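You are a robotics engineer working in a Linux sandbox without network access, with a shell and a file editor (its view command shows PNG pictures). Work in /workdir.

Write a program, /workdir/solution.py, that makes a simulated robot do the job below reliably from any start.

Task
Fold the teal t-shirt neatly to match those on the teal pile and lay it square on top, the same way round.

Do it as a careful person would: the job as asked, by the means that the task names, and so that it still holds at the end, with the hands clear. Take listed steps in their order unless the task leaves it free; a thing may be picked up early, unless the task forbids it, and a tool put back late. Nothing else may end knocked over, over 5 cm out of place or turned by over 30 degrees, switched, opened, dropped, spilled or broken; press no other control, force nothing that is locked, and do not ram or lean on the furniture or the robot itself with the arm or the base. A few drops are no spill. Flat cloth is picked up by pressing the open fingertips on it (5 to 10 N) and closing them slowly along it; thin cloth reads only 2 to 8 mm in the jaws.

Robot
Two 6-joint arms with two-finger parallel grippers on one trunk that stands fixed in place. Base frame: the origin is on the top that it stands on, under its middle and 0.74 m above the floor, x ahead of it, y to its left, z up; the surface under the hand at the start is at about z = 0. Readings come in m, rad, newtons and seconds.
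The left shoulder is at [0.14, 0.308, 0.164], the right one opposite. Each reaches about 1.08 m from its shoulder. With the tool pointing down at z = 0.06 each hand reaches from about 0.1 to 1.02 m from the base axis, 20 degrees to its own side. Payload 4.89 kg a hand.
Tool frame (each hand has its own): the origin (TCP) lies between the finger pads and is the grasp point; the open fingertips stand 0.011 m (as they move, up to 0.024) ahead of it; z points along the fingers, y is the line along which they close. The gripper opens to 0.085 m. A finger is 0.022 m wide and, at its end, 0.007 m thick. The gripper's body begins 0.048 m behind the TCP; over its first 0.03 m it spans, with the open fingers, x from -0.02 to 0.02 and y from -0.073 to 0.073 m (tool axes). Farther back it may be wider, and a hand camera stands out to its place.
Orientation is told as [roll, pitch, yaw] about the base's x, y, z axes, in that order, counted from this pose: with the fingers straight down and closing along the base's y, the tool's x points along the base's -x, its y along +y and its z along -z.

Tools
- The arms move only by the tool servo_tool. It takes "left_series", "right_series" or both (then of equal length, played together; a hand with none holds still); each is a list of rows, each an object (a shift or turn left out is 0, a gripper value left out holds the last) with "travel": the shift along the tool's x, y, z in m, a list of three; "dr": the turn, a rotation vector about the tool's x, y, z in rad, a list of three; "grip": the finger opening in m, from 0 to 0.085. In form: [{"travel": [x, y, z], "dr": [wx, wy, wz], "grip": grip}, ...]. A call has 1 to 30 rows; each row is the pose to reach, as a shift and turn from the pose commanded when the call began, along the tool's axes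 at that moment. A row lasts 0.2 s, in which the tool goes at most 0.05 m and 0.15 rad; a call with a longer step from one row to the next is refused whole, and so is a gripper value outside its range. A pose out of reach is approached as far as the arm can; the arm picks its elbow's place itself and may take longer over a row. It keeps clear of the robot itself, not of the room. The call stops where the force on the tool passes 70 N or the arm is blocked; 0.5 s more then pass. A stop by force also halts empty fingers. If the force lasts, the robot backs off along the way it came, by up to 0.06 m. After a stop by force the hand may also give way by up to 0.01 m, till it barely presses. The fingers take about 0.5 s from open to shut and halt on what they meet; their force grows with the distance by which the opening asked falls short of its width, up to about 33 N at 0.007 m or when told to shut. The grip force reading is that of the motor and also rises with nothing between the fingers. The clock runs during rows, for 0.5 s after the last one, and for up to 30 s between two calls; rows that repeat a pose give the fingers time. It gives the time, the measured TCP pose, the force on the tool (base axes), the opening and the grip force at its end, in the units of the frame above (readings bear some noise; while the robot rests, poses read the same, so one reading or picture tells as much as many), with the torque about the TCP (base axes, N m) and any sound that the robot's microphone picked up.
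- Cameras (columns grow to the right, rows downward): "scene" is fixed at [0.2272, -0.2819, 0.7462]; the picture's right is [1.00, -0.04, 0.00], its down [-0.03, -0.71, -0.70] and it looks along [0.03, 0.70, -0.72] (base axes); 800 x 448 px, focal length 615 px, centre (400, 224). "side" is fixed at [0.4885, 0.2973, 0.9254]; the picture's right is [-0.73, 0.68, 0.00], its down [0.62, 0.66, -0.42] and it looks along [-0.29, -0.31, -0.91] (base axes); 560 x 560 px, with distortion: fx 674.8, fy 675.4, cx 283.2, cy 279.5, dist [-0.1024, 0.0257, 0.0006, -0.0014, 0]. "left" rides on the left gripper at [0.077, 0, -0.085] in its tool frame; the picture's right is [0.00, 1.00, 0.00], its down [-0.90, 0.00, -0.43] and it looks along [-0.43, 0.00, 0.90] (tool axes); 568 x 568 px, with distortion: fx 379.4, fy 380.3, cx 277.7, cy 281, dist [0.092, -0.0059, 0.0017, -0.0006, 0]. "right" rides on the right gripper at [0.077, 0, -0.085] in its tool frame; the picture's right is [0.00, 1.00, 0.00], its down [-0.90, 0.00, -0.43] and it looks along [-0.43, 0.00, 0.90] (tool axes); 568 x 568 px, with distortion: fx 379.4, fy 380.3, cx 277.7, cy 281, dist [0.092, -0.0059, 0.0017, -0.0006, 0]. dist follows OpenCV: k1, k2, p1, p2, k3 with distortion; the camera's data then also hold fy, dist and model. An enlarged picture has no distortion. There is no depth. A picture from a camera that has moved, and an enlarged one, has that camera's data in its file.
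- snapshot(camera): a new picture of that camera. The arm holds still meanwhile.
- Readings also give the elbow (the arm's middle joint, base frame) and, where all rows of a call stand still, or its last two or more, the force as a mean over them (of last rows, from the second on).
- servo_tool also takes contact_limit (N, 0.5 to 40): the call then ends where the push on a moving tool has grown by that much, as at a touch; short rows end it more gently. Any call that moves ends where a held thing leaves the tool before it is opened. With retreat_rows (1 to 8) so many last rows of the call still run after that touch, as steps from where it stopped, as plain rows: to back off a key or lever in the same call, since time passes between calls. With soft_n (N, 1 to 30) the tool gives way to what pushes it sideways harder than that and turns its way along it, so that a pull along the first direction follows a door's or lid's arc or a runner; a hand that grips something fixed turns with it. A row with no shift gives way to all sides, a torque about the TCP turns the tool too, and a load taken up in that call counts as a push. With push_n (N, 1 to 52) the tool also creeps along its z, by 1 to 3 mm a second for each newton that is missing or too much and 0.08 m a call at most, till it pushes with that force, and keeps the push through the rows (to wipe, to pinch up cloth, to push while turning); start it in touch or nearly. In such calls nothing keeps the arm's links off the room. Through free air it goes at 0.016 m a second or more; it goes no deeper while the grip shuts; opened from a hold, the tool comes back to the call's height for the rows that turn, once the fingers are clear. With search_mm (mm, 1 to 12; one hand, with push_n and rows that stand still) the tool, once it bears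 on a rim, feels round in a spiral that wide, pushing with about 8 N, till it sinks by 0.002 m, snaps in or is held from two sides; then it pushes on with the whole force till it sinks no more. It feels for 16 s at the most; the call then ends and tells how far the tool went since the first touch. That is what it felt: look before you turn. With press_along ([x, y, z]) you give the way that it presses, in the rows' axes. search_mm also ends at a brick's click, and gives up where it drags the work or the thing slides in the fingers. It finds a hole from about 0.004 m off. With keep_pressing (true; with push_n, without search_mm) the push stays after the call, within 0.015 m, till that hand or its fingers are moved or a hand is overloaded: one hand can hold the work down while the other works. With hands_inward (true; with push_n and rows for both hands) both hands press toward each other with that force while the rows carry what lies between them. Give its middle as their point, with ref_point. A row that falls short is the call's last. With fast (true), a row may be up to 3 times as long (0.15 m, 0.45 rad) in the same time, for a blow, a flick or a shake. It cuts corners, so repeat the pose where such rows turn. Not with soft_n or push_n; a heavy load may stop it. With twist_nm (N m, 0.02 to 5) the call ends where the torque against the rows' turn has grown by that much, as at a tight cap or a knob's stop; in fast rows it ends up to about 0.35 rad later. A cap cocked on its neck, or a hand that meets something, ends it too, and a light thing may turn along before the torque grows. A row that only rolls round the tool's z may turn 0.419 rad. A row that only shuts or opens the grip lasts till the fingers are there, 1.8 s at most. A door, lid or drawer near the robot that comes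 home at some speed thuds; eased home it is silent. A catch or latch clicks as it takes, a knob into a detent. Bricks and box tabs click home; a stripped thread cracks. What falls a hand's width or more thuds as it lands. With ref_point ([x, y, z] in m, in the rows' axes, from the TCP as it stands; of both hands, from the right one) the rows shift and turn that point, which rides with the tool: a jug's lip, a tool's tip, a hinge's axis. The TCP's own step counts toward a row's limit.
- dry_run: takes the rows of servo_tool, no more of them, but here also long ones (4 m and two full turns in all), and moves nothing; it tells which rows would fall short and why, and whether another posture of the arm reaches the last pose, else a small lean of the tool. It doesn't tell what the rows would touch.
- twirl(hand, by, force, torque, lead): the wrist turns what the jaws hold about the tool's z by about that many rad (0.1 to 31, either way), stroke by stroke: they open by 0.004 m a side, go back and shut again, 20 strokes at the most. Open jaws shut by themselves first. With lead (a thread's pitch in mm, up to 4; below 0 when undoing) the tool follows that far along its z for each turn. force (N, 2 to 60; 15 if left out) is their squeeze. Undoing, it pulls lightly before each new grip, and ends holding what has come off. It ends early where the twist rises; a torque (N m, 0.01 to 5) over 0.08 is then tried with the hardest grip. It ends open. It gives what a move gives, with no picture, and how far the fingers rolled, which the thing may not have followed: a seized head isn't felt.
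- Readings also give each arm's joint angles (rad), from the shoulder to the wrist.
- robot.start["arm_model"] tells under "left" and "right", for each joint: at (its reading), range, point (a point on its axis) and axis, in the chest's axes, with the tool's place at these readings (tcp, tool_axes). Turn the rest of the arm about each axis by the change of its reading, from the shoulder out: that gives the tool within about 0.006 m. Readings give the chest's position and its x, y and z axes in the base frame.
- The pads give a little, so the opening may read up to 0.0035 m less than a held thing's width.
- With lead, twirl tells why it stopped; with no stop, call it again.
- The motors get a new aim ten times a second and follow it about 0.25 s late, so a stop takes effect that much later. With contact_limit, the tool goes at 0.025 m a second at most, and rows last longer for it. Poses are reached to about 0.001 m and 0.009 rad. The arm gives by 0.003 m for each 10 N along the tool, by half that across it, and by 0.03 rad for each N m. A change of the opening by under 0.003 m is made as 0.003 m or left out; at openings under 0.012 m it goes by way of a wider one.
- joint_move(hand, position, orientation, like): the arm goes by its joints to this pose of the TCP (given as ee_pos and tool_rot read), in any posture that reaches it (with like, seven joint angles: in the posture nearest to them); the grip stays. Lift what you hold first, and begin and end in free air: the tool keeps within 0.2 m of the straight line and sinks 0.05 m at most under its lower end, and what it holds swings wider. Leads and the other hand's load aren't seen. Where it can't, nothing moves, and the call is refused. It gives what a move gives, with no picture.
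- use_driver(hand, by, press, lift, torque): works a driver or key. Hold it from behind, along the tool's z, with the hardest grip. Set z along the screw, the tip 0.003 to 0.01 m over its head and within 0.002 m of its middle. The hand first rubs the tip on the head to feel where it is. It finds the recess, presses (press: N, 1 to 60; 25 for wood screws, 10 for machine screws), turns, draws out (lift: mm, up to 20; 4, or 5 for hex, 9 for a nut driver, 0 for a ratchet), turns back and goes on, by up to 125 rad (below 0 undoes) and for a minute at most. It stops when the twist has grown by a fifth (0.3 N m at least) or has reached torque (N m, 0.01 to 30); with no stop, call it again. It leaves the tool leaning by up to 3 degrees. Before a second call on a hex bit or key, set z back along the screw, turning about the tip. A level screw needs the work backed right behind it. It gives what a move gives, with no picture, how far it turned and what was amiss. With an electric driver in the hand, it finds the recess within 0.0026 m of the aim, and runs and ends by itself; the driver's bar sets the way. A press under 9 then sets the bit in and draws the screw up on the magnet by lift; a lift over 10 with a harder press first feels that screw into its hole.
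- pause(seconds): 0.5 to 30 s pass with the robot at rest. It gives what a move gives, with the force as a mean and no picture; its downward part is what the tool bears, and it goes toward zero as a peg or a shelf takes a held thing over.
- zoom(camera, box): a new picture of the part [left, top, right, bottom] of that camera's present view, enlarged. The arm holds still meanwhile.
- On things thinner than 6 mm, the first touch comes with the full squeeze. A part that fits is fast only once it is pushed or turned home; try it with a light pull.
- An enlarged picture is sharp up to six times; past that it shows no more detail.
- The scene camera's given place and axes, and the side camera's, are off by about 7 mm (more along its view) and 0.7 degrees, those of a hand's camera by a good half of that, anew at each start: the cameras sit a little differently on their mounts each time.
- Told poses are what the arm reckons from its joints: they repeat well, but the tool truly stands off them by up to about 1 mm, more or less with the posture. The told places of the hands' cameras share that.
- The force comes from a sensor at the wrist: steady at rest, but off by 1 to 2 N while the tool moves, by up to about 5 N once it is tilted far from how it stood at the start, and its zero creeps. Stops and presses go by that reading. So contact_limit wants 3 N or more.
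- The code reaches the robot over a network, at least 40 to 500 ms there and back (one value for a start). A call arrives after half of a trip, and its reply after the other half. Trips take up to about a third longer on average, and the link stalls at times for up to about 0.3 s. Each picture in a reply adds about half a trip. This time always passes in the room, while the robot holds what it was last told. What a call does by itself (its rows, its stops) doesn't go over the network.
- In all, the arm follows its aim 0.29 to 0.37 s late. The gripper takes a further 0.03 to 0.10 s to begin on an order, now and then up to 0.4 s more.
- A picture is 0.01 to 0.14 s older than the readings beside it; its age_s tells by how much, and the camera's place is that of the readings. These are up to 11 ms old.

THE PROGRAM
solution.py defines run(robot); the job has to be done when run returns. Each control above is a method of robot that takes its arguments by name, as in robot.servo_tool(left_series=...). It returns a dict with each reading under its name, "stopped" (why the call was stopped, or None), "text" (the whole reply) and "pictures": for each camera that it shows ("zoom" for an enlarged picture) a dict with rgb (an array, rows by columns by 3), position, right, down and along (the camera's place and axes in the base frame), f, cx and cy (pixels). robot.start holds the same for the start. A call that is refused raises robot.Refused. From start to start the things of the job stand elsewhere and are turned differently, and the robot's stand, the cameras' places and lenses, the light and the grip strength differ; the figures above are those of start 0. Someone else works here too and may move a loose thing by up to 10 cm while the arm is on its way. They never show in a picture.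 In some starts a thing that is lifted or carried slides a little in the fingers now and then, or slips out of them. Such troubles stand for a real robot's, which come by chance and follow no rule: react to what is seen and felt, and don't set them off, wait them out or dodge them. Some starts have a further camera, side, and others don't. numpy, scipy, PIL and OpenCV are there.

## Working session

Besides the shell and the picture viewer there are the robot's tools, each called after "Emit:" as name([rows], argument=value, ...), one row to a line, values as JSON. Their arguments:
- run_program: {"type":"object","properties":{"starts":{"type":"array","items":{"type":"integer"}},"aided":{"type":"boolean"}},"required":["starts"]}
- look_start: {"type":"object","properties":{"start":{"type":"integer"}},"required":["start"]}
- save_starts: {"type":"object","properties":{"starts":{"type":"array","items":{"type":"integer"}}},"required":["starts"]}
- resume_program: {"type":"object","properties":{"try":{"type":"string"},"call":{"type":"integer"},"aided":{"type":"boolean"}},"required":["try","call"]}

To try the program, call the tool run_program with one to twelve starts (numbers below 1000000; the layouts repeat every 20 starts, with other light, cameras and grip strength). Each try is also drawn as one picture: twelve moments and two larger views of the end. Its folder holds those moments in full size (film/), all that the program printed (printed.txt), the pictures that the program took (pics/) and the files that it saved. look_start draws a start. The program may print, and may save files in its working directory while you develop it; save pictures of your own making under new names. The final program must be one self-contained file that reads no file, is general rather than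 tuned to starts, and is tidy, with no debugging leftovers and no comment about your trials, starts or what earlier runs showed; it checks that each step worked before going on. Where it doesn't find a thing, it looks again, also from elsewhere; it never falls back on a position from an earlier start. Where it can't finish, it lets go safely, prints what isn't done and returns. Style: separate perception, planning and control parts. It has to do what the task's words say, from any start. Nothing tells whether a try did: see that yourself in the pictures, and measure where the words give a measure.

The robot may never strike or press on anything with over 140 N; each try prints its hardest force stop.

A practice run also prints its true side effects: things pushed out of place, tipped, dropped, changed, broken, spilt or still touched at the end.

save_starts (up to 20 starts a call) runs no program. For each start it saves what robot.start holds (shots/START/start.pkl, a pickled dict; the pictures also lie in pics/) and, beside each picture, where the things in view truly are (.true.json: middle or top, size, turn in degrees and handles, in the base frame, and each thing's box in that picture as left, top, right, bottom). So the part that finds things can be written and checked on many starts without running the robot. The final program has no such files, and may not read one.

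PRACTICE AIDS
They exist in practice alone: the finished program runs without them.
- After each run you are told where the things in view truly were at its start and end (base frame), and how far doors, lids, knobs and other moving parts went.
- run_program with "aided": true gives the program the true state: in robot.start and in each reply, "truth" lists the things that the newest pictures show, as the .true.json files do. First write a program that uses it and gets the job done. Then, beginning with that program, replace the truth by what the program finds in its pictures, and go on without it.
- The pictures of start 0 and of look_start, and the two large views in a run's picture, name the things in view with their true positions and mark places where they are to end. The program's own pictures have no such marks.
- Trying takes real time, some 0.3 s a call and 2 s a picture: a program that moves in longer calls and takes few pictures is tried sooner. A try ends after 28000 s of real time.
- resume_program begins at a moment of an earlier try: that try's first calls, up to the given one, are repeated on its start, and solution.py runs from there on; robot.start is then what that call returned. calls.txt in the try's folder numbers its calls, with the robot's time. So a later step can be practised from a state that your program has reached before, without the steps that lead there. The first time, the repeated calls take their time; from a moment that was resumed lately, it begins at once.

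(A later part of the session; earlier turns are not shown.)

```bash
cd /workdir; cat dev/src/moves.py dev/src/planner.py
```

```text
from motion import *
from shapes import *

LEFT, RIGHT = HANDS
TUNE = dict(sleeve=(0.24, 0.118), turn=(0.35, 0.75, 0.1), drag=0.04, brush=0.03, arc=0.85, bulge=0.008, corner_in=0.055, corner_u=0.07,
            hem_u=0.03, rows=6, hem_short=0.06, mu=0.35, drift=0.0, tilt=0.0, spread=0.0, unpleat=1.0, extra=0.0, hem_spread=0.0,
            ahead=0.018, late=0.0, apart=0.002, spy=False, low=0.016, thick=0.002, watch=True, pat=0)

# anchor: where the inner finger holds the cloth still; angle: heading from there to the outer finger
Grasp = namedtuple("Grasp", "anchor angle opening surface", defaults=(0.05, 0.0))


def sag(height, length):
    """By how much cloth that is dragged from a height falls short of its flat length."""
    friction = TUNE["mu"]
    if height >= length:
        return length
    lifted = np.sqrt((1 + friction ** 2) * height ** 2 + 2 * friction * height * length) - friction * height
    scale = friction * (length - lifted)
    return lifted - scale * np.arcsinh(lifted / scale)


class Moves(Route):
    """The things that the hands do with cloth, as legs of a route."""

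    HOVER = 0.11
    PRESS = 8.0

    def __init__(self, cell, poses, first=None):
        """first names a hand that goes ahead of the other on ways through free air."""
        super().__init__(cell, poses)
        self.first = first

    def lean(self, hand, toward, amount, yaw=None):
        """Roll that points the fingers toward a heading."""
        return amount * np.sin(toward - (self.at(hand)[YAW] if yaw is None else yaw))

    def travel(self, goals):
        """Through free air."""
        low = [h for h in goals if self.at(h)[Z] < self.HOVER - 0.01 and "at" in goals[h]]
        if low:
            self.to({h: dict(z=self.HOVER, firm=1) for h in low}, step=0.06)
        for part in ([self.first], HANDS) if self.first in goals and len(goals) > 1 else (HANDS,):
            self.to({h: goals[h] for h in part if h in goals}, step=0.11, turn=0.36, curved=True)
        return self

    def pinch(self, grasps, yaws, idle=None):
        """Presses the fingertips on the cloth; the outer finger sweeps along it to the inner one."""
        def poses(share, lift):
            goals = {}
            for hand, grasp in grasps.items():
                width = grasp.opening * (1 - share)
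                goals[hand] = dict(at=(*(grasp.anchor + width / 2 * direction(grasp.angle)), grasp.surface + TUNE["thick"] / 2 + lift),
                                   roll=self.lean(hand, grasp.angle, -TUNE["thick"] / max(width, 0.025), yaws[hand]),
                                   yaw=yaws[hand], pitch=0, grip=width if width > 0.012 else 0, firm=2)
            return goals

        above = poses(0, self.HOVER)
        if len(grasps) == 2 and np.linalg.norm(grasps[LEFT].anchor - grasps[RIGHT].anchor) < 0.2:
            self.travel({h: {**above[h], "at": np.add(above[h]["at"], (0, side * 0.06, 0.04))} for h, side in zip(HANDS, (1, -1))})
        self.travel({**(idle or {}), **above})
        self.to(poses(0, 0.03), rows=2).to(poses(0, 0.025)).to(poses(0, 0.004)).pause_here(watch=grasps)
        self.to(poses(0, 0), rows=4)
        for share in np.linspace(0, 1, TUNE["rows"] + 1)[1:]:
            self.to(poses(share, 0))
        self.to(poses(1, 0.0002)).pause_here(push_n=self.PRESS)
        return self.to(poses(1, 0.002)).to(poses(1, 0.012))

    def let_go(self, hands, away):
        """Opens so that the held edge falls toward a heading, and strokes it down."""
        way = np.r_[direction(away), 0]
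        self.to({h: dict(at=self.at(h)[:3] + 0.02 * way + (0, 0, 0.003), grip=0.04, load=0,
                         roll=0.3 * self.at(h)[ROLL]) for h in hands}, rows=2)
        self.to({h: dict(at=self.at(h)[:3] + 0.003 * way) for h in hands})
        self.to({h: dict(at=self.at(h)[:3] + TUNE["brush"] * way + (0, 0, 0.004), roll=0) for h in hands}, rows=2)
        return self.to({h: dict(z=self.at(h)[Z] + 0.05) for h in hands}, rows=2)

    def drag(self, ends, lengths, way, heights, lag, surface=0.0, leans=(0.0, 0.45), rows=11, drift=0.0):
        """Lowers hanging cloth along a heading. Laid flat, it would have the hands at ends; it touches
        down lag short of that and drift to the right. heights gives each hand's first and last height."""
        for share in np.linspace(0, 1, rows + 1)[1:]:
            goals, aside = {}, drift * max(1 - share / 0.4, 0) * direction(way - np.pi / 2)
            for hand, (top, bottom) in heights.items():
                z = bottom + (top - bottom) * (1 - share) ** 1.3
                short = sag(z, lengths[hand]) + lag * (1 - share)
                goals[hand] = dict(at=(*(ends[hand] - short * direction(way) + aside), surface + z),
                                   roll=self.lean(hand, way, np.interp(share, (0, 1), leans)), load=z * (share < 0.5))
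            self.to(goals, step=0.07)
        return self

    def fold(self, ends, toward, height, rows, lean):
        """Swings held edges over to their ends; toward is the heading from there to the crease."""
        starts = {h: self.at(h)[:3].copy() for h in ends}
        for angle in np.linspace(0, np.pi, rows + 1)[1:]:
            share, goals = (1 - np.cos(angle)) / 2, {}
            for hand, end in ends.items():
                span = np.r_[end, height] - starts[hand]
                arch = TUNE["arc"] * max(np.linalg.norm(span[:2]) / 2 - 0.01, 0) * np.sin(angle)
                goals[hand] = dict(at=starts[hand] + share * span + (0, 0, arch),
                                   roll=self.lean(hand, toward, lean * angle / np.pi))
            self.to(goals, step=0.07)
        return self
from moves import *
import itertools


class Setback(Exception):
    """A step cannot be done, or did not go as planned."""


def note(*words):
    pass


class Planner:
    """Turns what was seen into plans that begin where the hands are."""

    CAMERA = np.array([0.077, 0.0, -0.096])
    CAMERA_AXES = np.array([[0.0, 1.0, 0.0], [-0.903, 0.0, -0.43], [-0.43, 0.0, 0.903]]).T
    LEFT_PARKS = [dict(at=(0.36, 0.62, 0.40), yaw=-1.3, pitch=-0.8), dict(at=(0.5, 0.47, 0.55), yaw=0, pitch=-0.5),
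                  dict(at=(0.0, 0.85, 0.45), yaw=1.8, pitch=-0.3)]

    def __init__(self, cell, poses):
        self.cell, self.poses, self.wall, self.pile = cell, poses, cell.wall, None

    def choose(self, build, *choices, enough=0.0, first=None):
        """The cheapest plan over all combinations of choices; one that costs less than enough ends the search."""
        def attempt(choice, ahead):
            return self.cell.plan(build(Moves(self.cell, self.poses, ahead), *choice))

        best, chosen = None, None
        for choice in itertools.product(*choices):
            plan = attempt(choice, first)
            if best is None or plan.cost < best.cost:
                best, chosen = plan, choice
            if best.cost < enough:
                break
        best = min([best] + [attempt(chosen, h) for h in HANDS if h != first], key=lambda plan: plan.cost)
        note("plan", build.__name__, best, chosen, self.cell)
        if best.margin < -0.005:
            raise Setback("the arms have no room")
        return best

    def yaws(self, grasps, turns):
        """For each grasp, one of the two yaws that make it."""
        return {h: self.cell.yaw_choices(h, grasp.anchor, grasp.angle)[turn] for (h, grasp), turn in zip(grasps.items(), turns)}

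    # Where things go

    def free_from(self, x):
        """The least y at which cloth that lies beyond an x stays clear of the pile."""
        outline = self.pile.world(traced([*rectangle(FOLDED, 0.03), -FOLDED / 2 - 0.03]))
        return outline[outline[:, X] > x, Y].max(initial=-0.3)

    def beside_pile(self, shirt, outline, margin):
        """Moves a placement to the left till an outline is clear of the pile."""
        while (np.abs(self.pile.local(shirt.world(traced(outline)))) < FOLDED / 2 + margin).all(1).any():
            shirt = Placement(shirt.origin + (0, 0.005), shirt.angle)
        return shirt

    def layout(self):
        """Where the shirt is to lie face down: its collar to the right and one crease near the wall."""
        return self.beside_pile(Placement((min(self.wall - 0.065, 0.62) - FOLDED[0] / 2, -0.12), np.pi / 2), HALF_SHIRT, 0.02)

    def diagonal(self):
        """Where the right hand is to lay its sleeve down when the shirt is doubled along a diagonal."""
        sleeve = np.array([min(self.wall - 0.05, 0.64), -0.2])
        shirt = Placement(sleeve + (-0.222, 0.114), 0.77)
        outline = np.vstack([mirrored(SLEEVE[:2]), COLLAR, SLEEVE])
        return sleeve + self.beside_pile(shirt, outline, 0.015).origin - shirt.origin

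    # Looking

    def viewpoint(self, hand, region, other=None, yaws=(0, -0.35, 0.35, -0.7, 0.7), shift=(0, 0), lowest=0.51):
        """Goal from which a hand's camera best sees places on the table; other is the other hand's goal."""
        middle = np.r_[(region.min(0) + region.max(0)) / 2, 0]
        grid = np.array(list(itertools.product(np.arange(-3, 4) * 0.04, np.arange(lowest, 0.72, 0.05),
                                               np.arange(-3, 7) * 0.1, yaws)))
        back, height, pitch, yaw = grid.T
        cameras = middle + np.c_[shift[X] - back, np.full_like(back, shift[Y]), height]
        axes = tool_axes(np.c_[0 * yaw, pitch, yaw])
        tips = np.c_[cameras - axes @ self.CAMERA, 0 * yaw, pitch, yaw, np.full_like(yaw, OPEN)]
        local = (np.c_[region, np.zeros(len(region))] - cameras[:, None]) @ (axes @ self.CAMERA_AXES)
        across, down = local[..., 0] / local[..., 2], local[..., 1] / local[..., 2]
        beyond = np.max([np.abs(across) - 0.66, -0.66 - down, down - 0.1, 0 * down], axis=(0, 2))
        room, ends = self.cell.margins(hand, tips_to_tcp(tips), np.zeros(len(tips)))
        if other is not None:
            others = self.cell.arms[HANDS[hand == LEFT]].solve(tips_to_tcp(np.array([other])))[2]
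            room = np.minimum(room, np.minimum(self.cell.between(ends, others), self.cell.between(others, ends)))
        cost = 30 * beyond + 6 * (back / height) ** 2 + 2 * height + 0.3 * yaw ** 2 + 300 * np.maximum(0.03 - room, 0)
        best = tips[cost.argmin()]
        return dict(at=best, firm=60, load=0)

    def look(self, shirt_region, pile_region, shift=(0, 0)):
        """The left camera goes over the shirt, the right one over the pile."""
        left = self.viewpoint(LEFT, shirt_region, shift=shift)
        goals = {LEFT: left, RIGHT: self.viewpoint(RIGHT, pile_region, left["at"])}

        def look(moves):
            return moves.travel(goals).to({})

        return self.choose(look)

    # Unfolding

    def trail(self, moves, y, yaw):
        """The right hand hangs the shirt at a y and trails its lowest corner onto the table."""
        x = min(self.wall - 0.2, 0.46)
        moves.to({RIGHT: dict(at=(x, y - 0.1, 0.45), yaw=(moves.at(RIGHT)[YAW] + yaw) / 2, pitch=-0.3),
                  LEFT: dict(at=(0.40, 0.66, 0.42), yaw=0, pitch=-0.2, firm=1)}, step=0.09, curved=True)
        moves.to({RIGHT: dict(at=(x, y, 0.62), yaw=yaw, pitch=-0.7)}, step=0.06).to({}, rows=2)
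        moves.to({RIGHT: dict(at=(x, y - 0.12, 0.50))}, rows=4)
        view = self.viewpoint(LEFT, (x, y - 0.05) + rectangle((0.22, 0.3)), yaws=(-0.4,), lowest=0.41)
        return moves.to({RIGHT: dict(at=(x, y - 0.38, 0.36), pitch=-0.4), LEFT: view}, rows=7, step=0.08).to({})

    def hang(self, tip, angle, surface=0.0):
        """The right hand picks the shirt up by a tip that points along a heading, and trails it."""
        across = angle + np.pi / 2
        grasp = Grasp(tip - 0.027 * direction(angle) - 0.025 * direction(across), across, 0.05, surface)

        def hang(moves, y, yaw, park):
            moves.surcharge = 60 * (0.3 - y) + 2 * abs(yaw - 1.5)
            moves.pinch({RIGHT: grasp}, {RIGHT: yaw}, {LEFT: {**park, "roll": 0, "firm": 1}}).pause_here()
            moves.to({RIGHT: dict(at=(*(moves.at(RIGHT)[:2] + (0.44, 0.1)) / 2, 0.2))}, step=0.07)
            return self.trail(moves, y, TUNE["turn"][0])

        return self.choose(hang, (0.28, 0.2, 0.12), self.cell.yaw_choices(RIGHT, tip, across), self.LEFT_PARKS, first=LEFT)

    def hang_again(self, yaw):
        def again(moves, y):
            moves.surcharge = 60 * (0.3 - y)
            return self.trail(moves, y, yaw)

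        return self.choose(again, (0.28, 0.2, 0.12))

    def take_tail(self, tip, angle):
        """The left hand takes the trailing corner, and both hands hold the shirt up, still slack."""
        grasp, held = Grasp(tip - 0.03 * direction(angle), angle), tcp_to_tips(self.poses[RIGHT])
        span = np.clip(np.hypot(np.linalg.norm(grasp.anchor - held[:2]), held[Z]), 0.3, 0.5)
        note("span", span)
        x, y = self.diagonal()

        def take(moves, yaw):
            moves.surcharge = 5 * abs(yaw - angle + np.pi / 2 + 0.5)
            moves.pinch({LEFT: grasp}, {LEFT: yaw}).to({LEFT: dict(z=0.12)}, step=0.06)
            return moves.to({LEFT: dict(at=(x - 0.25, y + span, 0.4), yaw=yaw + wrap(np.pi / 2 - angle), pitch=0),
                             RIGHT: dict(at=(x - 0.25, y, 0.4), pitch=-0.4, yaw=0.7)}, step=0.06)

        return self.choose(take, self.cell.yaw_choices(LEFT, tip, angle))

    def lay_diagonal(self):
        """Lays the taut shirt out, doubled along the line between the hands; the right one lets go and looks."""
        x, y = self.diagonal()

        def lay(moves):
            moves.to({h: dict(at=(x - 0.35, moves.at(h)[Y], 0.34), load=0.3) for h in HANDS}, rows=4).to({})
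            moves.to({h: dict(at=(x, moves.at(h)[Y], 0.02), pitch=-0.2, load=0) for h in HANDS}, rows=10)
            moves.let_go([RIGHT], -np.pi / 2)
            region = np.array([(x, y), (x - 0.3, y + 0.08), (x - 0.38, y + 0.35), (x - 0.1, y + 0.45)])
            return moves.travel({RIGHT: self.viewpoint(RIGHT, region, moves.at(LEFT))}).to({})

        return self.choose(lay)

    def put_down(self, hand):
        """One hand lays what it holds on the free part of the table, the held part to the left."""
        x, other = min(self.wall - 0.2, 0.46), HANDS[hand == LEFT]
        y = max(self.free_from(x - 0.12) + 0.08, 0.0)

        def down(moves, yaw, park):
            moves.to({other: dict(grip=OPEN, load=0)}, rows=2).travel({other: {**park, "roll": 0, "firm": 1}})
            moves.to({hand: dict(z=max(moves.at(hand)[Z], 0.3), roll=0, load=0, firm=1)}, step=0.06)
            moves.to({hand: dict(at=(x, y, 0.52), yaw=yaw, pitch=-0.4)}, step=0.06, curved=True).to({}, rows=2)
            moves.to({hand: dict(at=(x, y + 0.12, 0.16))}, step=0.06)
            moves.to({hand: dict(at=(x, y + 0.3, 0.016), pitch=0)}, rows=5)
            return moves.let_go([hand], np.pi / 2)

        parks = self.LEFT_PARKS if hand == RIGHT else [dict(at=(0.35, -0.45, 0.45), yaw=0, pitch=0)]
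        return self.choose(down, (0.35, 0.0, 0.8), parks)

    def open_hands(self):
        def release(moves):
            moves.to({h: dict(grip=0.05) for h in HANDS}, rows=3)
            return moves.to({h: dict(z=max(moves.at(h)[Z], Moves.HOVER), roll=0) for h in HANDS})

        return self.choose(release)

    # Folding

    def lay_and_fold_side(self, by_sleeve, by_hem, side):
        """Hangs the shirt by one side, lays it toward the wall and folds that side over.
        by_hem is None where the left hand already holds the hem corner."""
        sleeve, hem = np.array(TUNE["sleeve"]), np.array(HEM) - ((0.03, 0.02) if by_hem else (0.021, 0.021))
        anchors = {LEFT: hem, RIGHT: sleeve}
        shirts = {h: shirt for h, shirt in zip(HANDS, (by_hem, by_sleeve)) if shirt}
        outward = {LEFT: np.pi / 2, **{h: shirt.angle + side * np.pi / 2 for h, shirt in shirts.items()}}
        goal = self.layout()
        ends = {h: goal.world(anchors[h] * (-1, 1)) for h in HANDS}
        ends[LEFT][Y] += TUNE["spread"]
        lengths = {LEFT: hem[0] + HALF_WIDTH, RIGHT: sleeve[0] + TIP[0]}
        rise, top = sleeve[0] - hem[0], lengths[RIGHT] + 0.03
        heights = {LEFT: (top - rise + TUNE["tilt"], 0.12), RIGHT: (top, 0.12 + rise)}
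        crease = goal.origin[X] + FOLDED[0] / 2
        facing = np.pi if side > 0 else 0.0

        def lay(moves, skew, lag, *turns):
            moves.surcharge = 300 * (TUNE["drag"] - lag) + 30 * skew
            grasps = {h: Grasp(shirt.world(anchors[h] * (side, 1)), outward[h] + (h == RIGHT) * side * skew) for h, shirt in shirts.items()}
            moves.pinch(grasps, self.yaws(grasps, turns), {LEFT: dict(roll=moves.lean(LEFT, -np.pi / 2, 0.4))})
            yaws = {h: moves.at(h)[YAW] + wrap(facing - outward[h]) for h in HANDS}
            starts = {h: np.r_[ends[h] - (lengths[h] + lag, TUNE["drift"]), heights[h][0]] for h in HANDS}
            moves.to({h: dict(z=0.08, pitch=0) for h in HANDS}, rows=2).pause_here()
            moves.to({h: dict(at=(0.38, starts[h][Y], starts[h][Z] - 0.1), yaw=yaws[h], roll=0) for h in HANDS}, step=0.07, turn=0.2)
            moves.to({h: dict(at=(0.34, *starts[h][1:] + (0, 0.02)), load=lengths[h]) for h in HANDS}, rows=3)
            moves.to({h: dict(at=starts[h] + (0.02, 0, 0.01)) for h in HANDS}, step=0.04)
            moves.to({h: dict(at=starts[h]) for h in HANDS}, rows=2).pause_here()
            moves.drag(ends, lengths, 0.0, heights, lag, drift=TUNE["drift"])
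            flaps = {h: goal.origin[X] + anchors[h][0] - crease - TUNE["bulge"] for h in HANDS}
            for share, arch in ((0.5, 0.9), (0.85, 0.55), (1, 0)):
                moves.to({h: dict(at=(crease - share * flaps[h], ends[h][Y], 0.012 + arch * flaps[h])) for h in HANDS}, rows=2, step=0.06)
            return moves.to({}).pause_here().let_go(HANDS, np.pi)

        return self.choose(lay, (0, 0.5), (TUNE["drag"], 0.02, 0.0), *[(0, 1)] * len(shirts), enough=30)

    def fold_near_side(self, shirt, crease):
        """Pulls the open side straight and folds it over, parallel to the far crease."""
        sleeve, hem = np.array(TUNE["sleeve"]), np.array(HEM) - (0.03, 0.02)
        anchors = {LEFT: shirt.hem.world(hem), RIGHT: shirt.sleeve.world(sleeve)}
        collar = crease.local(shirt.collar.origin)
        width = 0.8 * FOLDED[0] + 0.4 * collar[0]
        straight = {h: crease.local(anchors[h]) for h in HANDS}
        flat = np.array([collar[0], straight[LEFT][1] - hem[1]]) + sleeve
        straight[RIGHT] += TUNE["unpleat"] * (flat - straight[RIGHT]) - (0, TUNE["extra"])
        note("unpleat", flat - crease.local(anchors[RIGHT]), "width", width)
        ends = {h: crease.world((2 * width - straight[h][0] + TUNE["bulge"], straight[h][1])) for h in HANDS}
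        outward = crease.angle + np.pi / 2
        grasps = {h: Grasp(anchors[h], outward) for h in HANDS}

        def fold(moves, lean, *turns):
            moves.surcharge = 50 * (0.45 - lean)
            moves.pinch(grasps, self.yaws(grasps, turns))
            moves.to({h: dict(at=(*crease.world(straight[h]), 0.02)) for h in HANDS}, step=0.015)
            return moves.fold(ends, outward, 0.014, 7, lean).to({}).pause_here().let_go(HANDS, outward + np.pi)

        return self.choose(fold, (0.45, 0.25, 0.1), (0, 1), (0, 1))

    def fold_hem(self, box, size, corners):
        """Folds the hem up to just short of the collar; corners are the hem's, in the box's axes."""
        anchors = [corner - (np.sign(corner[0]) * TUNE["hem_u"], 0.03) for corner in corners]

        def fold(moves, skew, lean, order, *turns):
            moves.surcharge = 50 * (0.45 - lean) + 40 * skew
            places = dict(zip(HANDS, anchors[::order]))
            grasps = {h: Grasp(box.world(places[h]), box.angle + (h == RIGHT) * skew * np.sign(places[h][0])) for h in HANDS}
            moves.pinch(grasps, self.yaws(grasps, turns))
            ends = {h: box.world((places[h][0] + np.sign(places[h][0]) * TUNE["hem_spread"], TUNE["hem_short"] - size[1] / 2)) for h in HANDS}
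            return moves.fold(ends, box.angle, 0.022, 12, lean).to({}).pause_here().let_go(HANDS, box.angle + np.pi)

        return self.choose(fold, (0, 0.4, 0.8), (0.45, 0.2), (1, -1), (0, 1), (0, 1), enough=35)

    def lay_on_pile(self, box, size, edge, face_up=False, surface=0.0):
        """Takes the packet by its collar end, which lies edge from its middle, and lays it face up on the pile."""
        pile, outward, forward = self.pile, box.angle + np.pi, wrap(self.pile.angle + np.pi)
        flip = 1 if face_up else -1
        turn = wrap((forward if face_up else pile.angle) - outward)
        length = size[1] / 2 + edge - TUNE["corner_in"]
        top = length + 0.015

        def lay(moves, late, leans, *turns):
            moves.surcharge = 2000 * late + 40 * abs(leans[0] - leans[1])
            anchors = {h: np.array([side * flip * TUNE["corner_u"], TUNE["corner_in"] - edge]) for h, side in zip(HANDS, (-1, 1))}
            grasps = {h: Grasp(box.world(anchors[h]), outward, TUNE["corner_in"] + 0.018, surface) for h in HANDS}
            yaws = self.yaws(grasps, turns)
            moves.pinch(grasps, yaws)
            apart = {h: anchors[h] + (np.sign(anchors[h][0]) * TUNE["apart"], 0) for h in HANDS}
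            for z in np.array([0.25, 0.5, 0.75, 1.0]) * (top + 0.02):
                moves.to({h: dict(at=(*box.world(apart[h] + (0, 0.8 * sag(z, length))), surface + z), roll=0) for h in HANDS}, rows=2)
                if z < 0.07:
                    moves.pause_here()
            ends = {h: pile.world(apart[h] * (flip, 1) - (0, TUNE["ahead"])) for h in HANDS}
            first = np.mean([moves.at(h)[:2] for h in HANDS], 0)
            last = np.mean([ends[h] for h in HANDS], 0) - (length - late) * direction(forward)
            bend = (first + last) / 2 + (0.1, 0)
            for share in np.linspace(0, 1, 15)[1:]:
                eased = (1 - np.cos(np.pi * share)) / 2
                middle = (1 - eased) ** 2 * first + 2 * eased * (1 - eased) * bend + eased ** 2 * last
                turned = turn * min(1.25 * eased, 1)
                frame = Placement(middle, box.angle + turned)
                moves.to({h: dict(at=(*frame.world((apart[h][0], 0)), PILE_HEIGHT + top + 0.02 * np.sin(np.pi * share)),
                                  yaw=yaws[h] + turned, load=length,
                                  roll=moves.lean(h, pile.angle - turn + turned, leans[0] * eased, yaws[h] + turned)) for h in HANDS}, step=0.08)
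            moves.to({}).pause_here()
            moves.drag(ends, dict.fromkeys(HANDS, length), forward, dict.fromkeys(HANDS, (top, TUNE["low"])), -late,
                       PILE_HEIGHT, -np.array(leans), 9)
            return moves.to({}).pause_here().let_go(HANDS, forward)

        return self.choose(lay, TUNE["late"] + np.array([0, 0.015, 0.03, 0.045]), [(0.4, 0.45), (0.7, 0.45), (0.4, 0.15)], (1, 0), (1, 0), enough=120)
```

```bash
cd /workdir; cat dev/src/job.py dev/exp6.py dev/common.py dev/spy.py dev/fake.py dev/allfake.sh
```

```text
from planner import *

HEAP, HALF, STRIP, PACKET = range(4)


class Job:
    """Looks, decides what the shirt needs next, and has it done."""

    STEPS = 24
    EDGE_HEIGHTS = (0.005, 0.005, 0.007, 0.012)

    def __init__(self, robot):
        self.robot, self.driver = robot, Driver(robot)
        wall = min(filter(None, (table_edges(View(robot.start["pictures"][h]))[0] for h in HANDS)), default=0.6)
        self.planner = Planner(Cell(robot.start, wall), self.driver.poses)
        self.region = np.array([[0.14, -0.1], [0.14, 0.5], [0.58, -0.1], [0.58, 0.5]])
        self.stage = HEAP

    # Moving

    def holds(self, hand):
        return self.driver.poses[hand][GRIP] == 0 and self.driver.opening(hand) > 0.0008

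    def perform(self, plan, blob=None):
        """Plays a plan. Before a pinch the cloth must still lie as in blob; shut fingers must hold some."""
        for piece in plan.pieces:
            trouble = self.driver.play(piece.poses, **piece.options)
            if trouble:
                raise Setback(trouble)
            for hand in HANDS:
                if piece.poses[hand][-1, GRIP] == 0 and not piece.options and not self.holds(hand):
                    raise Setback(f"the {hand} hand holds nothing")
            for hand in piece.watch if blob and TUNE["watch"] else ():
                change = mismatch(blob, self.view(hand, "near"), self.driver.poses[hand][:2])
                note("mismatch", hand, change)
                if change > 0.5:
                    raise Setback("the shirt has moved")
            note("piece")

    def pull_taut(self):
        """Moves the left hand away from the right one till the cloth pulls; returns their distance."""
        poses = {h: np.repeat(self.driver.poses[h][None], 24, 0) for h in HANDS}
        poses[LEFT][:, Y] += np.linspace(0.005, 0.12, 24)
        self.driver.play(poses, contact_limit=3.0)
        for hand in HANDS:
            self.driver.poses[hand][GRIP] = 0
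        return np.linalg.norm(np.subtract(*(tcp_to_tips(self.driver.poses[h])[:3] for h in HANDS)))

    def let_go(self):
        """Frees both hands, laying down first whatever hangs from them."""
        high = [h for h in HANDS if self.holds(h) and self.driver.poses[h][Z] > 0.12]
        if high:
            self.stage = HEAP
            self.perform(self.planner.put_down(high[0]))
        elif any(self.driver.poses[h][GRIP] < 0.03 for h in HANDS):
            self.perform(self.planner.open_hands())

    # Looking

    def view(self, hand, tag):
        self.robot.tag = tag
        return View(self.robot.snapshot(camera=hand)["pictures"][hand])

    def pile_region(self):
        pile = self.planner.pile
        return pile.world(rectangle(FOLDED, 0.04)) if pile else np.array([[0.1, -0.55], [0.1, 0], [0.55, -0.55], [0.55, 0]])

    def locate_pile(self):
        """Finds the pile anew. Where the shirt hides a part of it, its last place is kept."""
        found = [find_folded(blob) for blob in teal_blobs(self.view(RIGHT, "pile"), 0.035) if blob.cut_off < 0.01]
        found = [pile for pile in found if pile and pile.score > 0.8]
        if found:
            self.planner.pile = max(found, key=lambda pile: pile.score)
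            note("pile", self.planner.pile.origin, np.degrees(wrap(self.planner.pile.angle + np.pi / 2)), self.planner.pile.score)
        return bool(found)

    def shirt_in(self, hand, tag):
        blobs = teal_blobs(self.view(hand, tag), self.EDGE_HEIGHTS[self.stage], self.planner.pile.world(rectangle(FOLDED, 0.015)))
        return blobs[0] if blobs else None

    def survey(self):
        """Looks from above till the pile is known and the whole shirt is in view."""
        blob = None
        for shift in ((0, 0), (0, 0), (0, -0.2), (0, 0.2), (0.15, 0), (-0.1, 0)):
            wanted = self.pile_region() + (shift if self.planner.pile is None else (0, 0))
            self.perform(self.planner.look(self.region + (shift if blob is None else (0, 0)), wanted))
            self.locate_pile()
            blob = self.planner.pile and self.shirt_in(LEFT, f"shirt{self.stage}")
            if blob:
                self.region = blob.surroundings(0.03 if blob.cut_off < 0.01 else 0.1)
                if blob.cut_off < 0.01:
                    return blob
        if not blob:
            raise Setback("the shirt is not to be seen" if self.planner.pile else "the pile is not to be seen")
        return blob

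    # Steps

    def pick_tip(self, blob):
        """A sleeve's tip if one shows, else the tip that lies most freely on the table."""
        shirt, side = find_sleeve(blob)
        if shirt.score > 0.8:
            return shirt.world(np.multiply(TIP, (side, 1))), shirt.angle + side * 1.3
        self.perform(self.planner.look(self.region, self.pile_region(), (0, 0.25 if blob.centre[Y] < 0.3 else -0.2)))
        tips = flat_tips(blob, self.shirt_in(LEFT, "aside") or blob)
        if not tips:
            raise Setback("the shirt shows no corner")
        return tips[0]

    def unfold(self, blob):
        """Opens the heap out between a sleeve and the opposite hem corner, and folds its first side."""
        self.perform(self.planner.hang(*self.pick_tip(blob)), blob)
        for yaw in (*TUNE["turn"][1:], None):
            tail = self.shirt_in(LEFT, "tail")
            if not tail or not tail.tips():
                raise Setback("no corner trails on the table")
            x = self.driver.poses[RIGHT][X]
            tip = max(tail.tips(), key=lambda t: t[0][Y] - 0.3 * abs(t[0][X] - x))
            note("tail", *tip, np.array(corner_marks(tail, *tip)))
            if yaw is None or corner_lies_open(tail, *tip):
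                break
            self.perform(self.planner.hang_again(yaw))
        self.perform(self.planner.take_tail(*tip))
        span = self.pull_taut()
        note("taut", span)
        if not 0.52 < span < 0.61:
            raise Setback("the hands do not hold opposite corners")
        self.perform(self.planner.lay_diagonal())
        blob = self.shirt_in(RIGHT, "diag")
        shirt, side = find_sleeve(blob) if blob else (None, 0)
        note("sleeve", shirt.origin, shirt.angle, shirt.score, side)
        if shirt is None or shirt.score < 0.75:
            self.perform(self.planner.put_down(LEFT))
            raise Setback("no sleeve lies open")
        if side < 0:
            raise Setback("the sleeve is in the wrong hand")
        self.fold_first_side(blob, shirt, None, side)

    def fold_first_side(self, blob, by_sleeve, by_hem, side):
        self.perform(self.planner.lay_and_fold_side(by_sleeve, by_hem, side), blob)
        self.stage = HALF
        self.region = self.planner.layout().world([(-0.12, -0.03), (-0.12, 0.51), (0.2, 0.51), (0.3, 0.11)])

    def advance(self, blob):
        """Does the next step for the shirt as it lies; True once it is on the pile."""
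        box, size = bounding_box(blob, np.pi / 2)
        face_down = not blob.shows_print()
        note("box", self.stage, box.origin, box.angle, box.score, size, face_down)
        if self.stage >= PACKET and face_down and is_packet(box, size):
            self.perform(self.planner.lay_on_pile(box, size, collar_edge(blob, box, TUNE["corner_u"])), blob)
            return True
        if self.stage >= STRIP and face_down and is_strip(box, size):
            self.stage, self.region = PACKET, box.world(rectangle(FOLDED, 0.03) + (0, (FOLDED[1] - size[1]) / 2))
            self.perform(self.planner.fold_hem(box, size, hem_corners(blob, box, size)), blob)
            return False
        shirt = max((OpenSide(blob, side) for side in (1, -1)), key=lambda s: s.whole.score)
        note("side", shirt.side, shirt.found, np.array([shirt.whole.score, shirt.collar.score, shirt.sleeve.score, shirt.hem.score, shirt.span]))
        if shirt.found:
            crease = far_crease(blob, shirt) if self.stage >= HALF and face_down and shirt.side > 0 else None
            if crease:
                self.stage, self.region = STRIP, crease.world(rectangle((FOLDED[0], LENGTH), 0.03) + (FOLDED[0] / 2, LENGTH / 2))
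                self.perform(self.planner.fold_near_side(shirt, crease), blob)
            else:
                self.fold_first_side(blob, shirt.sleeve, shirt.hem, shirt.side)
            return False
        self.stage = HEAP
        self.unfold(blob)
        return False

    def inspect(self):
        self.perform(self.planner.look(self.region, self.pile_region()))
        self.view(RIGHT, "piled")
        return True

    def work(self):
        for _ in range(self.STEPS):
            try:
                if self.advance(self.survey()) and self.inspect():
                    return True
            except Setback as trouble:
                note("SETBACK", trouble)
                print("Starting this step over:", trouble)
                self.let_go()
        return False
from common import *
VAR={0:{},1:dict(drift=0.05,hem_spread=0.006),2:dict(drift=0.09,low=0.024),3:dict(spread=0.02,hem_short=0.05),5:dict(tilt=0.05,spread=0.01),8:dict(tilt=0.05,spread=0.01,drift=0.05,hem_spread=0.006),
 9:dict(tilt=-0.04,spread=-0.01,extra=0.015,late=0.03),10:dict(extra=0.015),11:dict(spread=0.035,corner_in=0.045,hem_short=0.05),13:dict(drift=0.05,spread=0.02,extra=0.015,apart=0.006),15:dict(tilt=0.09,spread=0.012,brush=0.045),17:dict(drift=-0.05,extra=0.03,late=-0.015)}
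def run(robot):
    j,s=begin(robot,VAR)
    guarded(j,j.work)
    if getattr(robot,'fake',None) is not True:
        from calib import calib
        calib(j,s,30)
"""dev scaffolding: logging notes, resumed jobs"""
import sys,time,traceback,pickle,os
sys.path[:0]=['/workdir/dev','/workdir/dev/src']
import job,moves,planner,numpy as np
from job import *
from spy import Spy,log
from dbg import explain
BASE=dict(moves.TUNE); J=[None]; SET=[0]
class Abort(Exception): pass
def note(*w):
    if w[0]=='plan':
        _,name,plan,choice,cell=w
        if name!='look' or plan.margin<0.015: log('  plan',name,'cost %.0f margin %.3f'%(plan.cost,plan.margin),[c if not isinstance(c,(float,np.floating)) else round(float(c),3) for c in choice if not isinstance(c,dict)],'cpu %.1f'%time.process_time())
        if plan.margin<0.003: explain(cell,plan,0.003,log)
    elif w[0]=='piece':
        if moves.TUNE['spy']:
            for h in HANDS: J[0].view(h,'spy'+h[0])
    else: log('  #',*w)
    if w[0]=='SETBACK':
        SET[0]+=1
        if SET[0]>moves.TUNE.get('setbacks',2): raise Abort('too many setbacks')
    if J[0].robot.t>moves.TUNE.get('tmax',210): raise Abort('out of time')
job.note=planner.note=note
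def begin(robot,var,resumed=False):
    s=Spy(robot); v=var(s.k) if callable(var) else var.get(s.k,{}); moves.TUNE.update(BASE); moves.TUNE.update(v); SET[0]=0; log('start',s.k,v,time.strftime('%H:%M:%S'))
    if resumed:
        st=pickle.load(open(f'/workdir/shots/{s.k%20}/start.pkl','rb')); s.start={**st,**{a:b for a,b in robot.start.items() if a!='pictures'}}
    j=J[0]=job.Job(s)
    if getattr(robot,'fake',None) is True: robot.job=j; moves.TUNE.update(setbacks=0,watch=False)
    log('wall',j.planner.wall); return j,s
def guarded(j,f):
    try: log('DONE',f())
    except (job.Setback,Abort) as e:
        log('ABORT',e); print('abort',e)
        for h in job.HANDS: j.view(h,'fail')
    except Exception: log(traceback.format_exc()); print('crash')
"""development wrapper round the robot: logs calls to log.txt, keeps the truth, pickles pictures"""
import time,os,pickle,numpy as np
def log(*w):
    with open('log.txt','a') as f: print(*[np.round(x,3).tolist() if isinstance(x,(np.ndarray,float,np.floating)) else x for x in w],file=f)
class Spy:
    def __init__(s,robot):
        s.r=robot; s.start=robot.start; s.Refused=robot.Refused; s.n=0; s.t=robot.start.get('time',0); s.truth=robot.start.get('truth'); s.tag='pic'
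        s.k=int(os.getcwd().split('start')[-1].split('_')[0]); s.last=robot.start
    def shirt(s):
        for t in s.truth or []:
            if t['name']=='teal t-shirt': return t
    def __getattr__(s,name):
        def f(**k):
            t=time.time(); s.n+=1
            if getattr(s.r,'fake',None) is True: s.r.tag=s.tag
            r=getattr(s.r,name)(**k)
            if r.get('truth'): s.truth=r['truth']
            msg=f"[{s.n} {name[:5]}] {time.time()-t:.0f}s"
            if 'left_ee_pos' in r:
                n=len(k.get('left_series') or k.get('right_series') or [])
                msg+=f" n{n} sim {r['time']-s.t:.1f} t={r['time']} "+' '.join(f"{h[0]} {np.round(r[h+'_ee_pos'],3).tolist()} {np.round(r[h+'_tool_rot'],1).tolist()} F{r[h+'_contact_force']} o{r[h+'_opening']}" for h in('left','right')).replace(', ',',')
                s.t=r['time']; s.last=r
                if r['stopped']: msg+='\n     !! STOP '+r['stopped'][:160]
                for l in r['text'].split('\n'):
                    if 'out of reach' in l or 'sound' in l or 'heard' in l: msg+='\n     !! '+l[:200]
            for c,p in r.get('pictures',{}).items():
                pickle.dump({'pic':p,'truth':r.get('truth'),'reading':{a:b for a,b in s.last.items() if a not in('pictures',)}},open(f'{s.n:03d}_{s.tag}.pkl','wb')); msg+=f' {s.tag}'
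                sh=s.shirt()
                if sh and r.get('truth'): msg+=' '+str({a:b for a,b in sh.items() if a not in('name','box','corners')}).replace(', ',',').replace("'",'')
            log(msg)
            return r
        return f
"""kinematic stand-in for the robot with drawn pictures of an ideal shirt"""
import sys,os,pickle,json,glob,numpy as np,cv2
sys.path[:0]=['/workdir/dev','/workdir/dev/src']
from shapes import *
from motion import tcp_to_tips
class Refused(Exception): pass
PILES={0:(0.231,-0.193,-65),1:(0.285,-0.275,-70),2:(0.359,-0.25,-118),3:(0.276,-0.252,-80),4:(0.31,-0.231,-91),5:(0.302,-0.407,-94),6:(0.297,-0.156,-64),7:(0.317,-0.326,-72),8:(0.22,-0.18,-93),9:(0.318,-0.351,-117),10:(0.216,-0.146,-84),11:(0.292,-0.238,-99),12:(0.34,-0.42,-95),13:(0.281,-0.236,-66),14:(0.304,-0.284,-109),15:(0.185,-0.202,-68),16:(0.3,-0.27,-90),17:(0.22,-0.141,-107),18:(0.422,-0.403,-62),19:(0.267,-0.168,-83)}
class Fake:
    Refused=Refused; fake=True
    def __init__(s,k):
        s.k=k; s.start=pickle.load(open(f'/workdir/shots/{k}/start.pkl','rb')); s.t=0
        s.p={h:np.array(s.start[h+'_ee_pos']) for h in HANDS}; s.R={h:tool_axes(s.start[h+'_tool_rot']) for h in HANDS}; s.o={h:.085 for h in HANDS}
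        s.heap=None
        for f in glob.glob(f'/workdir/shots/{k}/pics/*.true.json'):
            for t in json.load(open(f))['things']:
                if t['name']=='teal t-shirt': s.heap=t
        s.released={}
    def servo_tool(s,left_series=None,right_series=None,fast=False,**k):
        for h,rows in(('left',left_series),('right',right_series)):
            if rows is None: continue
            assert len(rows)<=30; n=len(rows); p0,R0=s.p[h],s.R[h]
            for r in rows[:12 if 'contact_limit' in k else None]:
                p=p0+R0@r['travel']; R=R0@Rotation.from_rotvec(r['dr']).as_matrix(); m=3 if fast else 1
                assert np.linalg.norm(p-s.p[h])<=0.05*m and Rotation.from_matrix(s.R[h].T@R).magnitude()<=0.15*m
                if s.o[h]==0 and r.get('grip',0)>0: s.released[h]=s.p[h]+0.024*s.R[h][:,2]
                s.p[h],s.R[h]=p,R; s.o[h]=r.get('grip',s.o[h])
        s.t+=0.2*n+0.8
        r={'stopped':'contact' if 'contact_limit' in k else None,'text':'','time':round(s.t,1)}
        for h in HANDS:
            r[h+'_ee_pos']=s.p[h].tolist(); r[h+'_tool_rot']=Rotation.from_matrix(s.R[h]@TOOL_DOWN).as_euler('xyz').tolist()
            r[h+'_opening']=max(0.004,round(s.o[h],3)); r[h+'_contact_force']=[0,0,0]
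        return r
    def shape(s):
        tips={h:(s.p[h]+0.024*s.R[h][:,2])[:2] for h in HANDS}; t=s.tag; w=FOLDED[0]/2
        if t in('shirt0','aside') or not s.job.planner.pile:
            if s.heap: c,S=np.array(s.heap['centre'][:2]),np.array(s.heap['own_corners'][3][:2])
            else: c,S=np.array([.3,.15]),np.array([.25,.29])
            a=heading(S-c); return [c+(np.linalg.norm(S-c)+0.013 if i==0 else 0.09)*direction(a+i*np.pi/6) for i in range(12)]
        if t=='tail': return tips['right']+np.array([[.01,.40],[.07,.3],[.08,.1],[-.08,.1],[-.06,.32]])
        if t=='diag':
            S1,H2=s.released['right'][:2],tips['left']; a=heading(H2-S1)-np.arctan2(.17+.26,.45-.125)
            P=Placement(S1+(-0.222,0.114),0.77)
            return P.world([(-.273,.112),(-.163,.045)]+COLLAR+SLEEVE+FLANK[:2])
        if t in('pile','piled'): return [(9,9),(9.1,9),(9,9.1)]
        g=s.job.planner.layout() if not hasattr(s,'g') else s.g; s.g=g
        if t=='shirt1': return g.world([(-w,.028)]+COLLAR+SLEEVE+FLANK[:2]+[(-w,LENGTH)])
        L=LENGTH if t=='shirt2' else 0.24
        return g.world([(-w,.02),(-.058,0),(.058,0),(w,.02),(w,L),(-w,L)])
    def snapshot(s,camera):
        p=dict(s.start['pictures'][camera]); R=s.R[camera]
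        p.update(position=s.p[camera]+R@(.077,0,-.085),right=R@(0,1,0),down=R@(-.903,0,-.43),along=R@(-.43,0,.903)); im=np.zeros((568,568,3),np.uint8); im[:]=(170,160,130); p['rgb']=im
        v=View(p)
        def draw(poly,z,col): poly=traced(list(poly)+[poly[0]]); cv2.fillPoly(im,[np.int32(v.project(np.c_[poly,np.full(len(poly),z)])*16)],col,shift=4)
        x,y,a=PILES[s.k]; P=Placement((x,y),np.radians(a-90))
        draw(P.world(rectangle((.2,.232))),.035,(30,110,105)); draw(P.world(rectangle((.08,.05))+(0,.07)),.035,(200,200,190))
        if s.tag not in('pile','piled'): draw(np.array(s.shape()),.005,(30,110,105))
        return {'pictures':{camera:p}}
PILES.update({12:(0.341,-0.41,-103),16:(0.285,-0.274,-64)})
if __name__=='__main__':
    import importlib; m=importlib.import_module(sys.argv[1])
    for k in map(int,sys.argv[2:]):
        os.system(f'rm -rf /tmp/f_start{k}'); os.makedirs(f'/tmp/f_start{k}'); os.chdir(f'/tmp/f_start{k}'); m.run(Fake(k))
#!/bin/bash
# allfake.sh module starts...
m=$1; shift; cd /workdir/dev
printf "%s\n" "$@" | OMP_NUM_THREADS=1 xargs -P2 -n1 python fake.py $m >/dev/null
for k in "$@"; do echo "== $k $(grep -E '^  plan' /tmp/f_start$k/log.txt | awk '$6<0.012 || $2=="hang" || $4>60 {printf "%s:%s/%s", $2,$4,$6; for(i=7;i<=NF-2;i++) printf "%s",$i; printf " "}') $(tail -1 /tmp/f_start$k/log.txt | cut -c1-80)"; grep why /tmp/f_start$k/log.txt | cut -c7-190 | head -${WHY:-4}; done
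```

```bash
cd /workdir; cat dev/tops.py dev/piled.py dev/show.py; ls runs/008_start13; cut -c1-220 runs/008_start13/log.txt | grep -v '^\[' | head -60; sed -n 1,200p dev/src_005/*.py | grep -n "def pinch" -A32 | head -80; ls dev/src_005
```

```text
"""top-down montage: tops.py N scale files...  (x up, y left)"""
import sys,pickle,cv2,numpy as np
sys.path.insert(0,'/workdir/dev/src')
from vision import *
def topimg(f,cell=0.0015,low=(0.08,-0.3),high=(0.76,0.65),z=0.006):
    d=pickle.load(open(f,'rb')); t=TopMap(View(d['pic']),z,low,high,cell); im=t.rgb.copy()
    for x in np.arange(-0.1,0.9,0.1):
        for y in np.arange(-0.8,0.9,0.1):
            i=t.index((x,y)); cv2.drawMarker(im,(int(i[1]),int(i[0])),(255,255,0) if abs(y)>0.01 else (255,0,255),cv2.MARKER_CROSS,5)
    for s in d['truth'] or []:
        if s['name']=='teal t-shirt':
            for c in s['own_corners']+[s['neck']]:
                i=t.index(c[:2]); cv2.circle(im,(int(i[1]),int(i[0])),3,(255,0,0),1)
    im=np.ascontiguousarray(im[::-1,::-1]); cv2.putText(im,f.replace('runs/','').replace('start','s').replace('.pkl',''),(3,14),0,0.45,(255,0,0),1)
    return im
def montage(ims,n):
    H=max(i.shape[0] for i in ims); ims=[np.pad(i,((0,H-i.shape[0]),(0,2),(0,0))) for i in ims]
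    rows=[np.hstack(ims[i:i+n]) for i in range(0,len(ims),n)]; W=max(r.shape[1] for r in rows)
    cv2.imwrite('/workdir/dev/v.png',np.vstack([np.pad(r,((0,2),(0,W-r.shape[1]),(0,0))) for r in rows])[...,::-1])
if __name__=='__main__':
    montage([topimg(f,float(sys.argv[2])/1000) for f in sys.argv[3:]],int(sys.argv[1]))
"""piled.py N files: top-down view in the true pile's frame (collar up), with its outline and +-2.5 cm"""
import sys,pickle,cv2,numpy as np,re,os
sys.path[:0]=['/workdir/dev','/workdir/dev/src']
from shapes import *
from tops import montage
from fake import PILES
PILES.update({12:(0.341,-0.41,-103),16:(0.285,-0.274,-64)})
def img(f,z=0.055,c=0.0009):
    d=pickle.load(open(f,'rb')); k=int(re.search(r'start(\d+)',f).group(1)); x,y,a=PILES[k%20]
    for t in d['truth'] or []:
        if t['name'].startswith('folded') and t['centre'][2]>0.02: x,y,a=*t['centre'][:2],t['yaw']
    P=Placement((x,y),np.radians(a-90)); u,dd=np.meshgrid(np.arange(-.16,.16,c),np.arange(-.175,.175,c))
    W=P.world(np.stack([u,dd],-1)); px=View(d['pic']).project(np.dstack([W,np.full_like(u,z)])).astype(np.float32)
    im=cv2.remap(d['pic']['rgb'],px[...,0],px[...,1],cv2.INTER_CUBIC); I=lambda p:(int((p[0]+.16)/c),int((p[1]+.175)/c))
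    cv2.rectangle(im,I((-.1075,-.122)),I((.1075,.122)),(255,255,0),1)
    lab=f.replace('runs/','').replace('start','s').replace('.pkl','')
    for s in d['truth'] or []:
        if s['name']=='teal t-shirt':
            for q in s['own_corners']+[s['neck'],s['centre']]: cv2.circle(im,I(P.local(q[:2])),3,(255,0,0),1)
            lab+=' z%.3f'%s['top_z']
    cv2.putText(im,lab,(3,14),0,0.45,(255,0,0),1); return im
if __name__=='__main__': montage([img(f) for f in sys.argv[2:]],int(sys.argv[1]))
import sys,pickle,cv2,numpy as np,glob,os
def upright(p):
    im=p['rgb']; r,d=p['right'],p['down']
    if abs(p['along'][2])<0.8 and d[2]>0.3: im=im[::-1,::-1]
    return np.ascontiguousarray(im)
def load(f):
    if f.endswith('.pkl'): return upright(pickle.load(open(f,'rb'))['pic'])
    return cv2.imread(f)[...,::-1].copy()
if __name__=='__main__':
    h=int(sys.argv[1]); n=int(sys.argv[2]); ims=[]
    for f in sys.argv[3:]:
        im=load(f); im=cv2.resize(im,(int(im.shape[1]*h/im.shape[0]),h),interpolation=cv2.INTER_AREA)
        cv2.putText(im,f.replace('runs/','').replace('start','s').replace('.pkl','').replace('.png',''),(3,14),0,0.45,(255,0,0),1); ims.append(im)
    rows=[np.hstack(ims[i:i+n]) for i in range(0,len(ims),n)]; W=max(r.shape[1] for r in rows)
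    cv2.imwrite('/workdir/dev/v.png',np.vstack([np.pad(r,((0,0),(0,W-r.shape[1]),(0,0))) for r in rows])[...,::-1])
002_pile.pkl
003_shirt0.pkl
005_aside.pkl
007_near.pkl
011_tail.pkl
017_diag.pkl
019_near.pkl
026_pile.pkl
027_shirt1.pkl
029_near.pkl
030_near.pkl
035_pile.pkl
036_shirt2.pkl
038_near.pkl
039_near.pkl
044_pile.pkl
045_shirt3.pkl
047_near.pkl
048_near.pkl
055_piled.pkl
calib.pk
calls.txt
film
film.png
log.txt
pics
printed.txt
solution.py
start 13 {'drift': 0.05, 'spread': 0.02, 'extra': 0.015, 'apart': 0.006} 22:02:05
wall 0.682
  # pile [0.283, -0.231] -69.444 0.88
  # box 0 [0.226, 0.173] 1.016 0.707 [0.213, 0.234] False
  # side -1 False [0.265, 0.398, 0.77, 0.503, 0.112]
  plan hang cost 28 margin 0.026 [0.28, 1.631] cpu 3.6
  # mismatch right 0.052
  # tail [0.482, 0.19] 1.45 [0.952, 0.064, 0.016, 0.034]
  # span 0.445
  plan take cost 12 margin 0.048 [-0.121] cpu 4.2
     !! STOP stopped in row 21 (left hand): the force on the tool changed by as much as was asked; the commanded pose now lies on the row's line, as far along as the tool go
  # taut 0.533
  plan lay cost 14 margin 0.025 [] cpu 4.7
  # sleeve [0.393, -0.089] 0.73 0.975 1
  plan lay cost 23 margin 0.032 [0, 0.04, 0] cpu 5.4
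  # mismatch right 0.0
  # pile [0.279, -0.233] -68.199 0.887
  # box 1 [0.428, 0.158] 1.512 0.757 [0.348, 0.487] True
  # side 1 True [0.7, 0.917, 0.755, 0.975, 0.381]
crease [ 0.002  0.011 -0.012 -0.011  0.026]
  # unpleat [0.027, 0.009] width 0.213
  plan fold cost 23 margin 0.025 [0.25, 0, 0] cpu 7.3
  # mismatch left 0.0
  # mismatch right 0.0
  # pile [0.278, -0.234] -68.199 0.889
  # box 2 [0.494, 0.145] 1.565 0.919 [0.214, 0.478] True
  plan fold cost 33 margin 0.015 [0, 0.45, -1, 0, 0] cpu 8.4
  # mismatch left 0.0
  # mismatch right 0.0
  # pile [0.28, -0.233] -68.199 0.881
  # box 3 [0.495, 0.034] 1.532 0.909 [0.212, 0.25] True
  plan lay cost 88 margin 0.011 [0.0, (0.4, 0.45), 1, 1] cpu 9.2
  # mismatch left 0.0
  # mismatch right 0.0
DONE True
__pycache__
job.py
kinematics.py
motion.py
moves.py
shapes.py
vision.py
```

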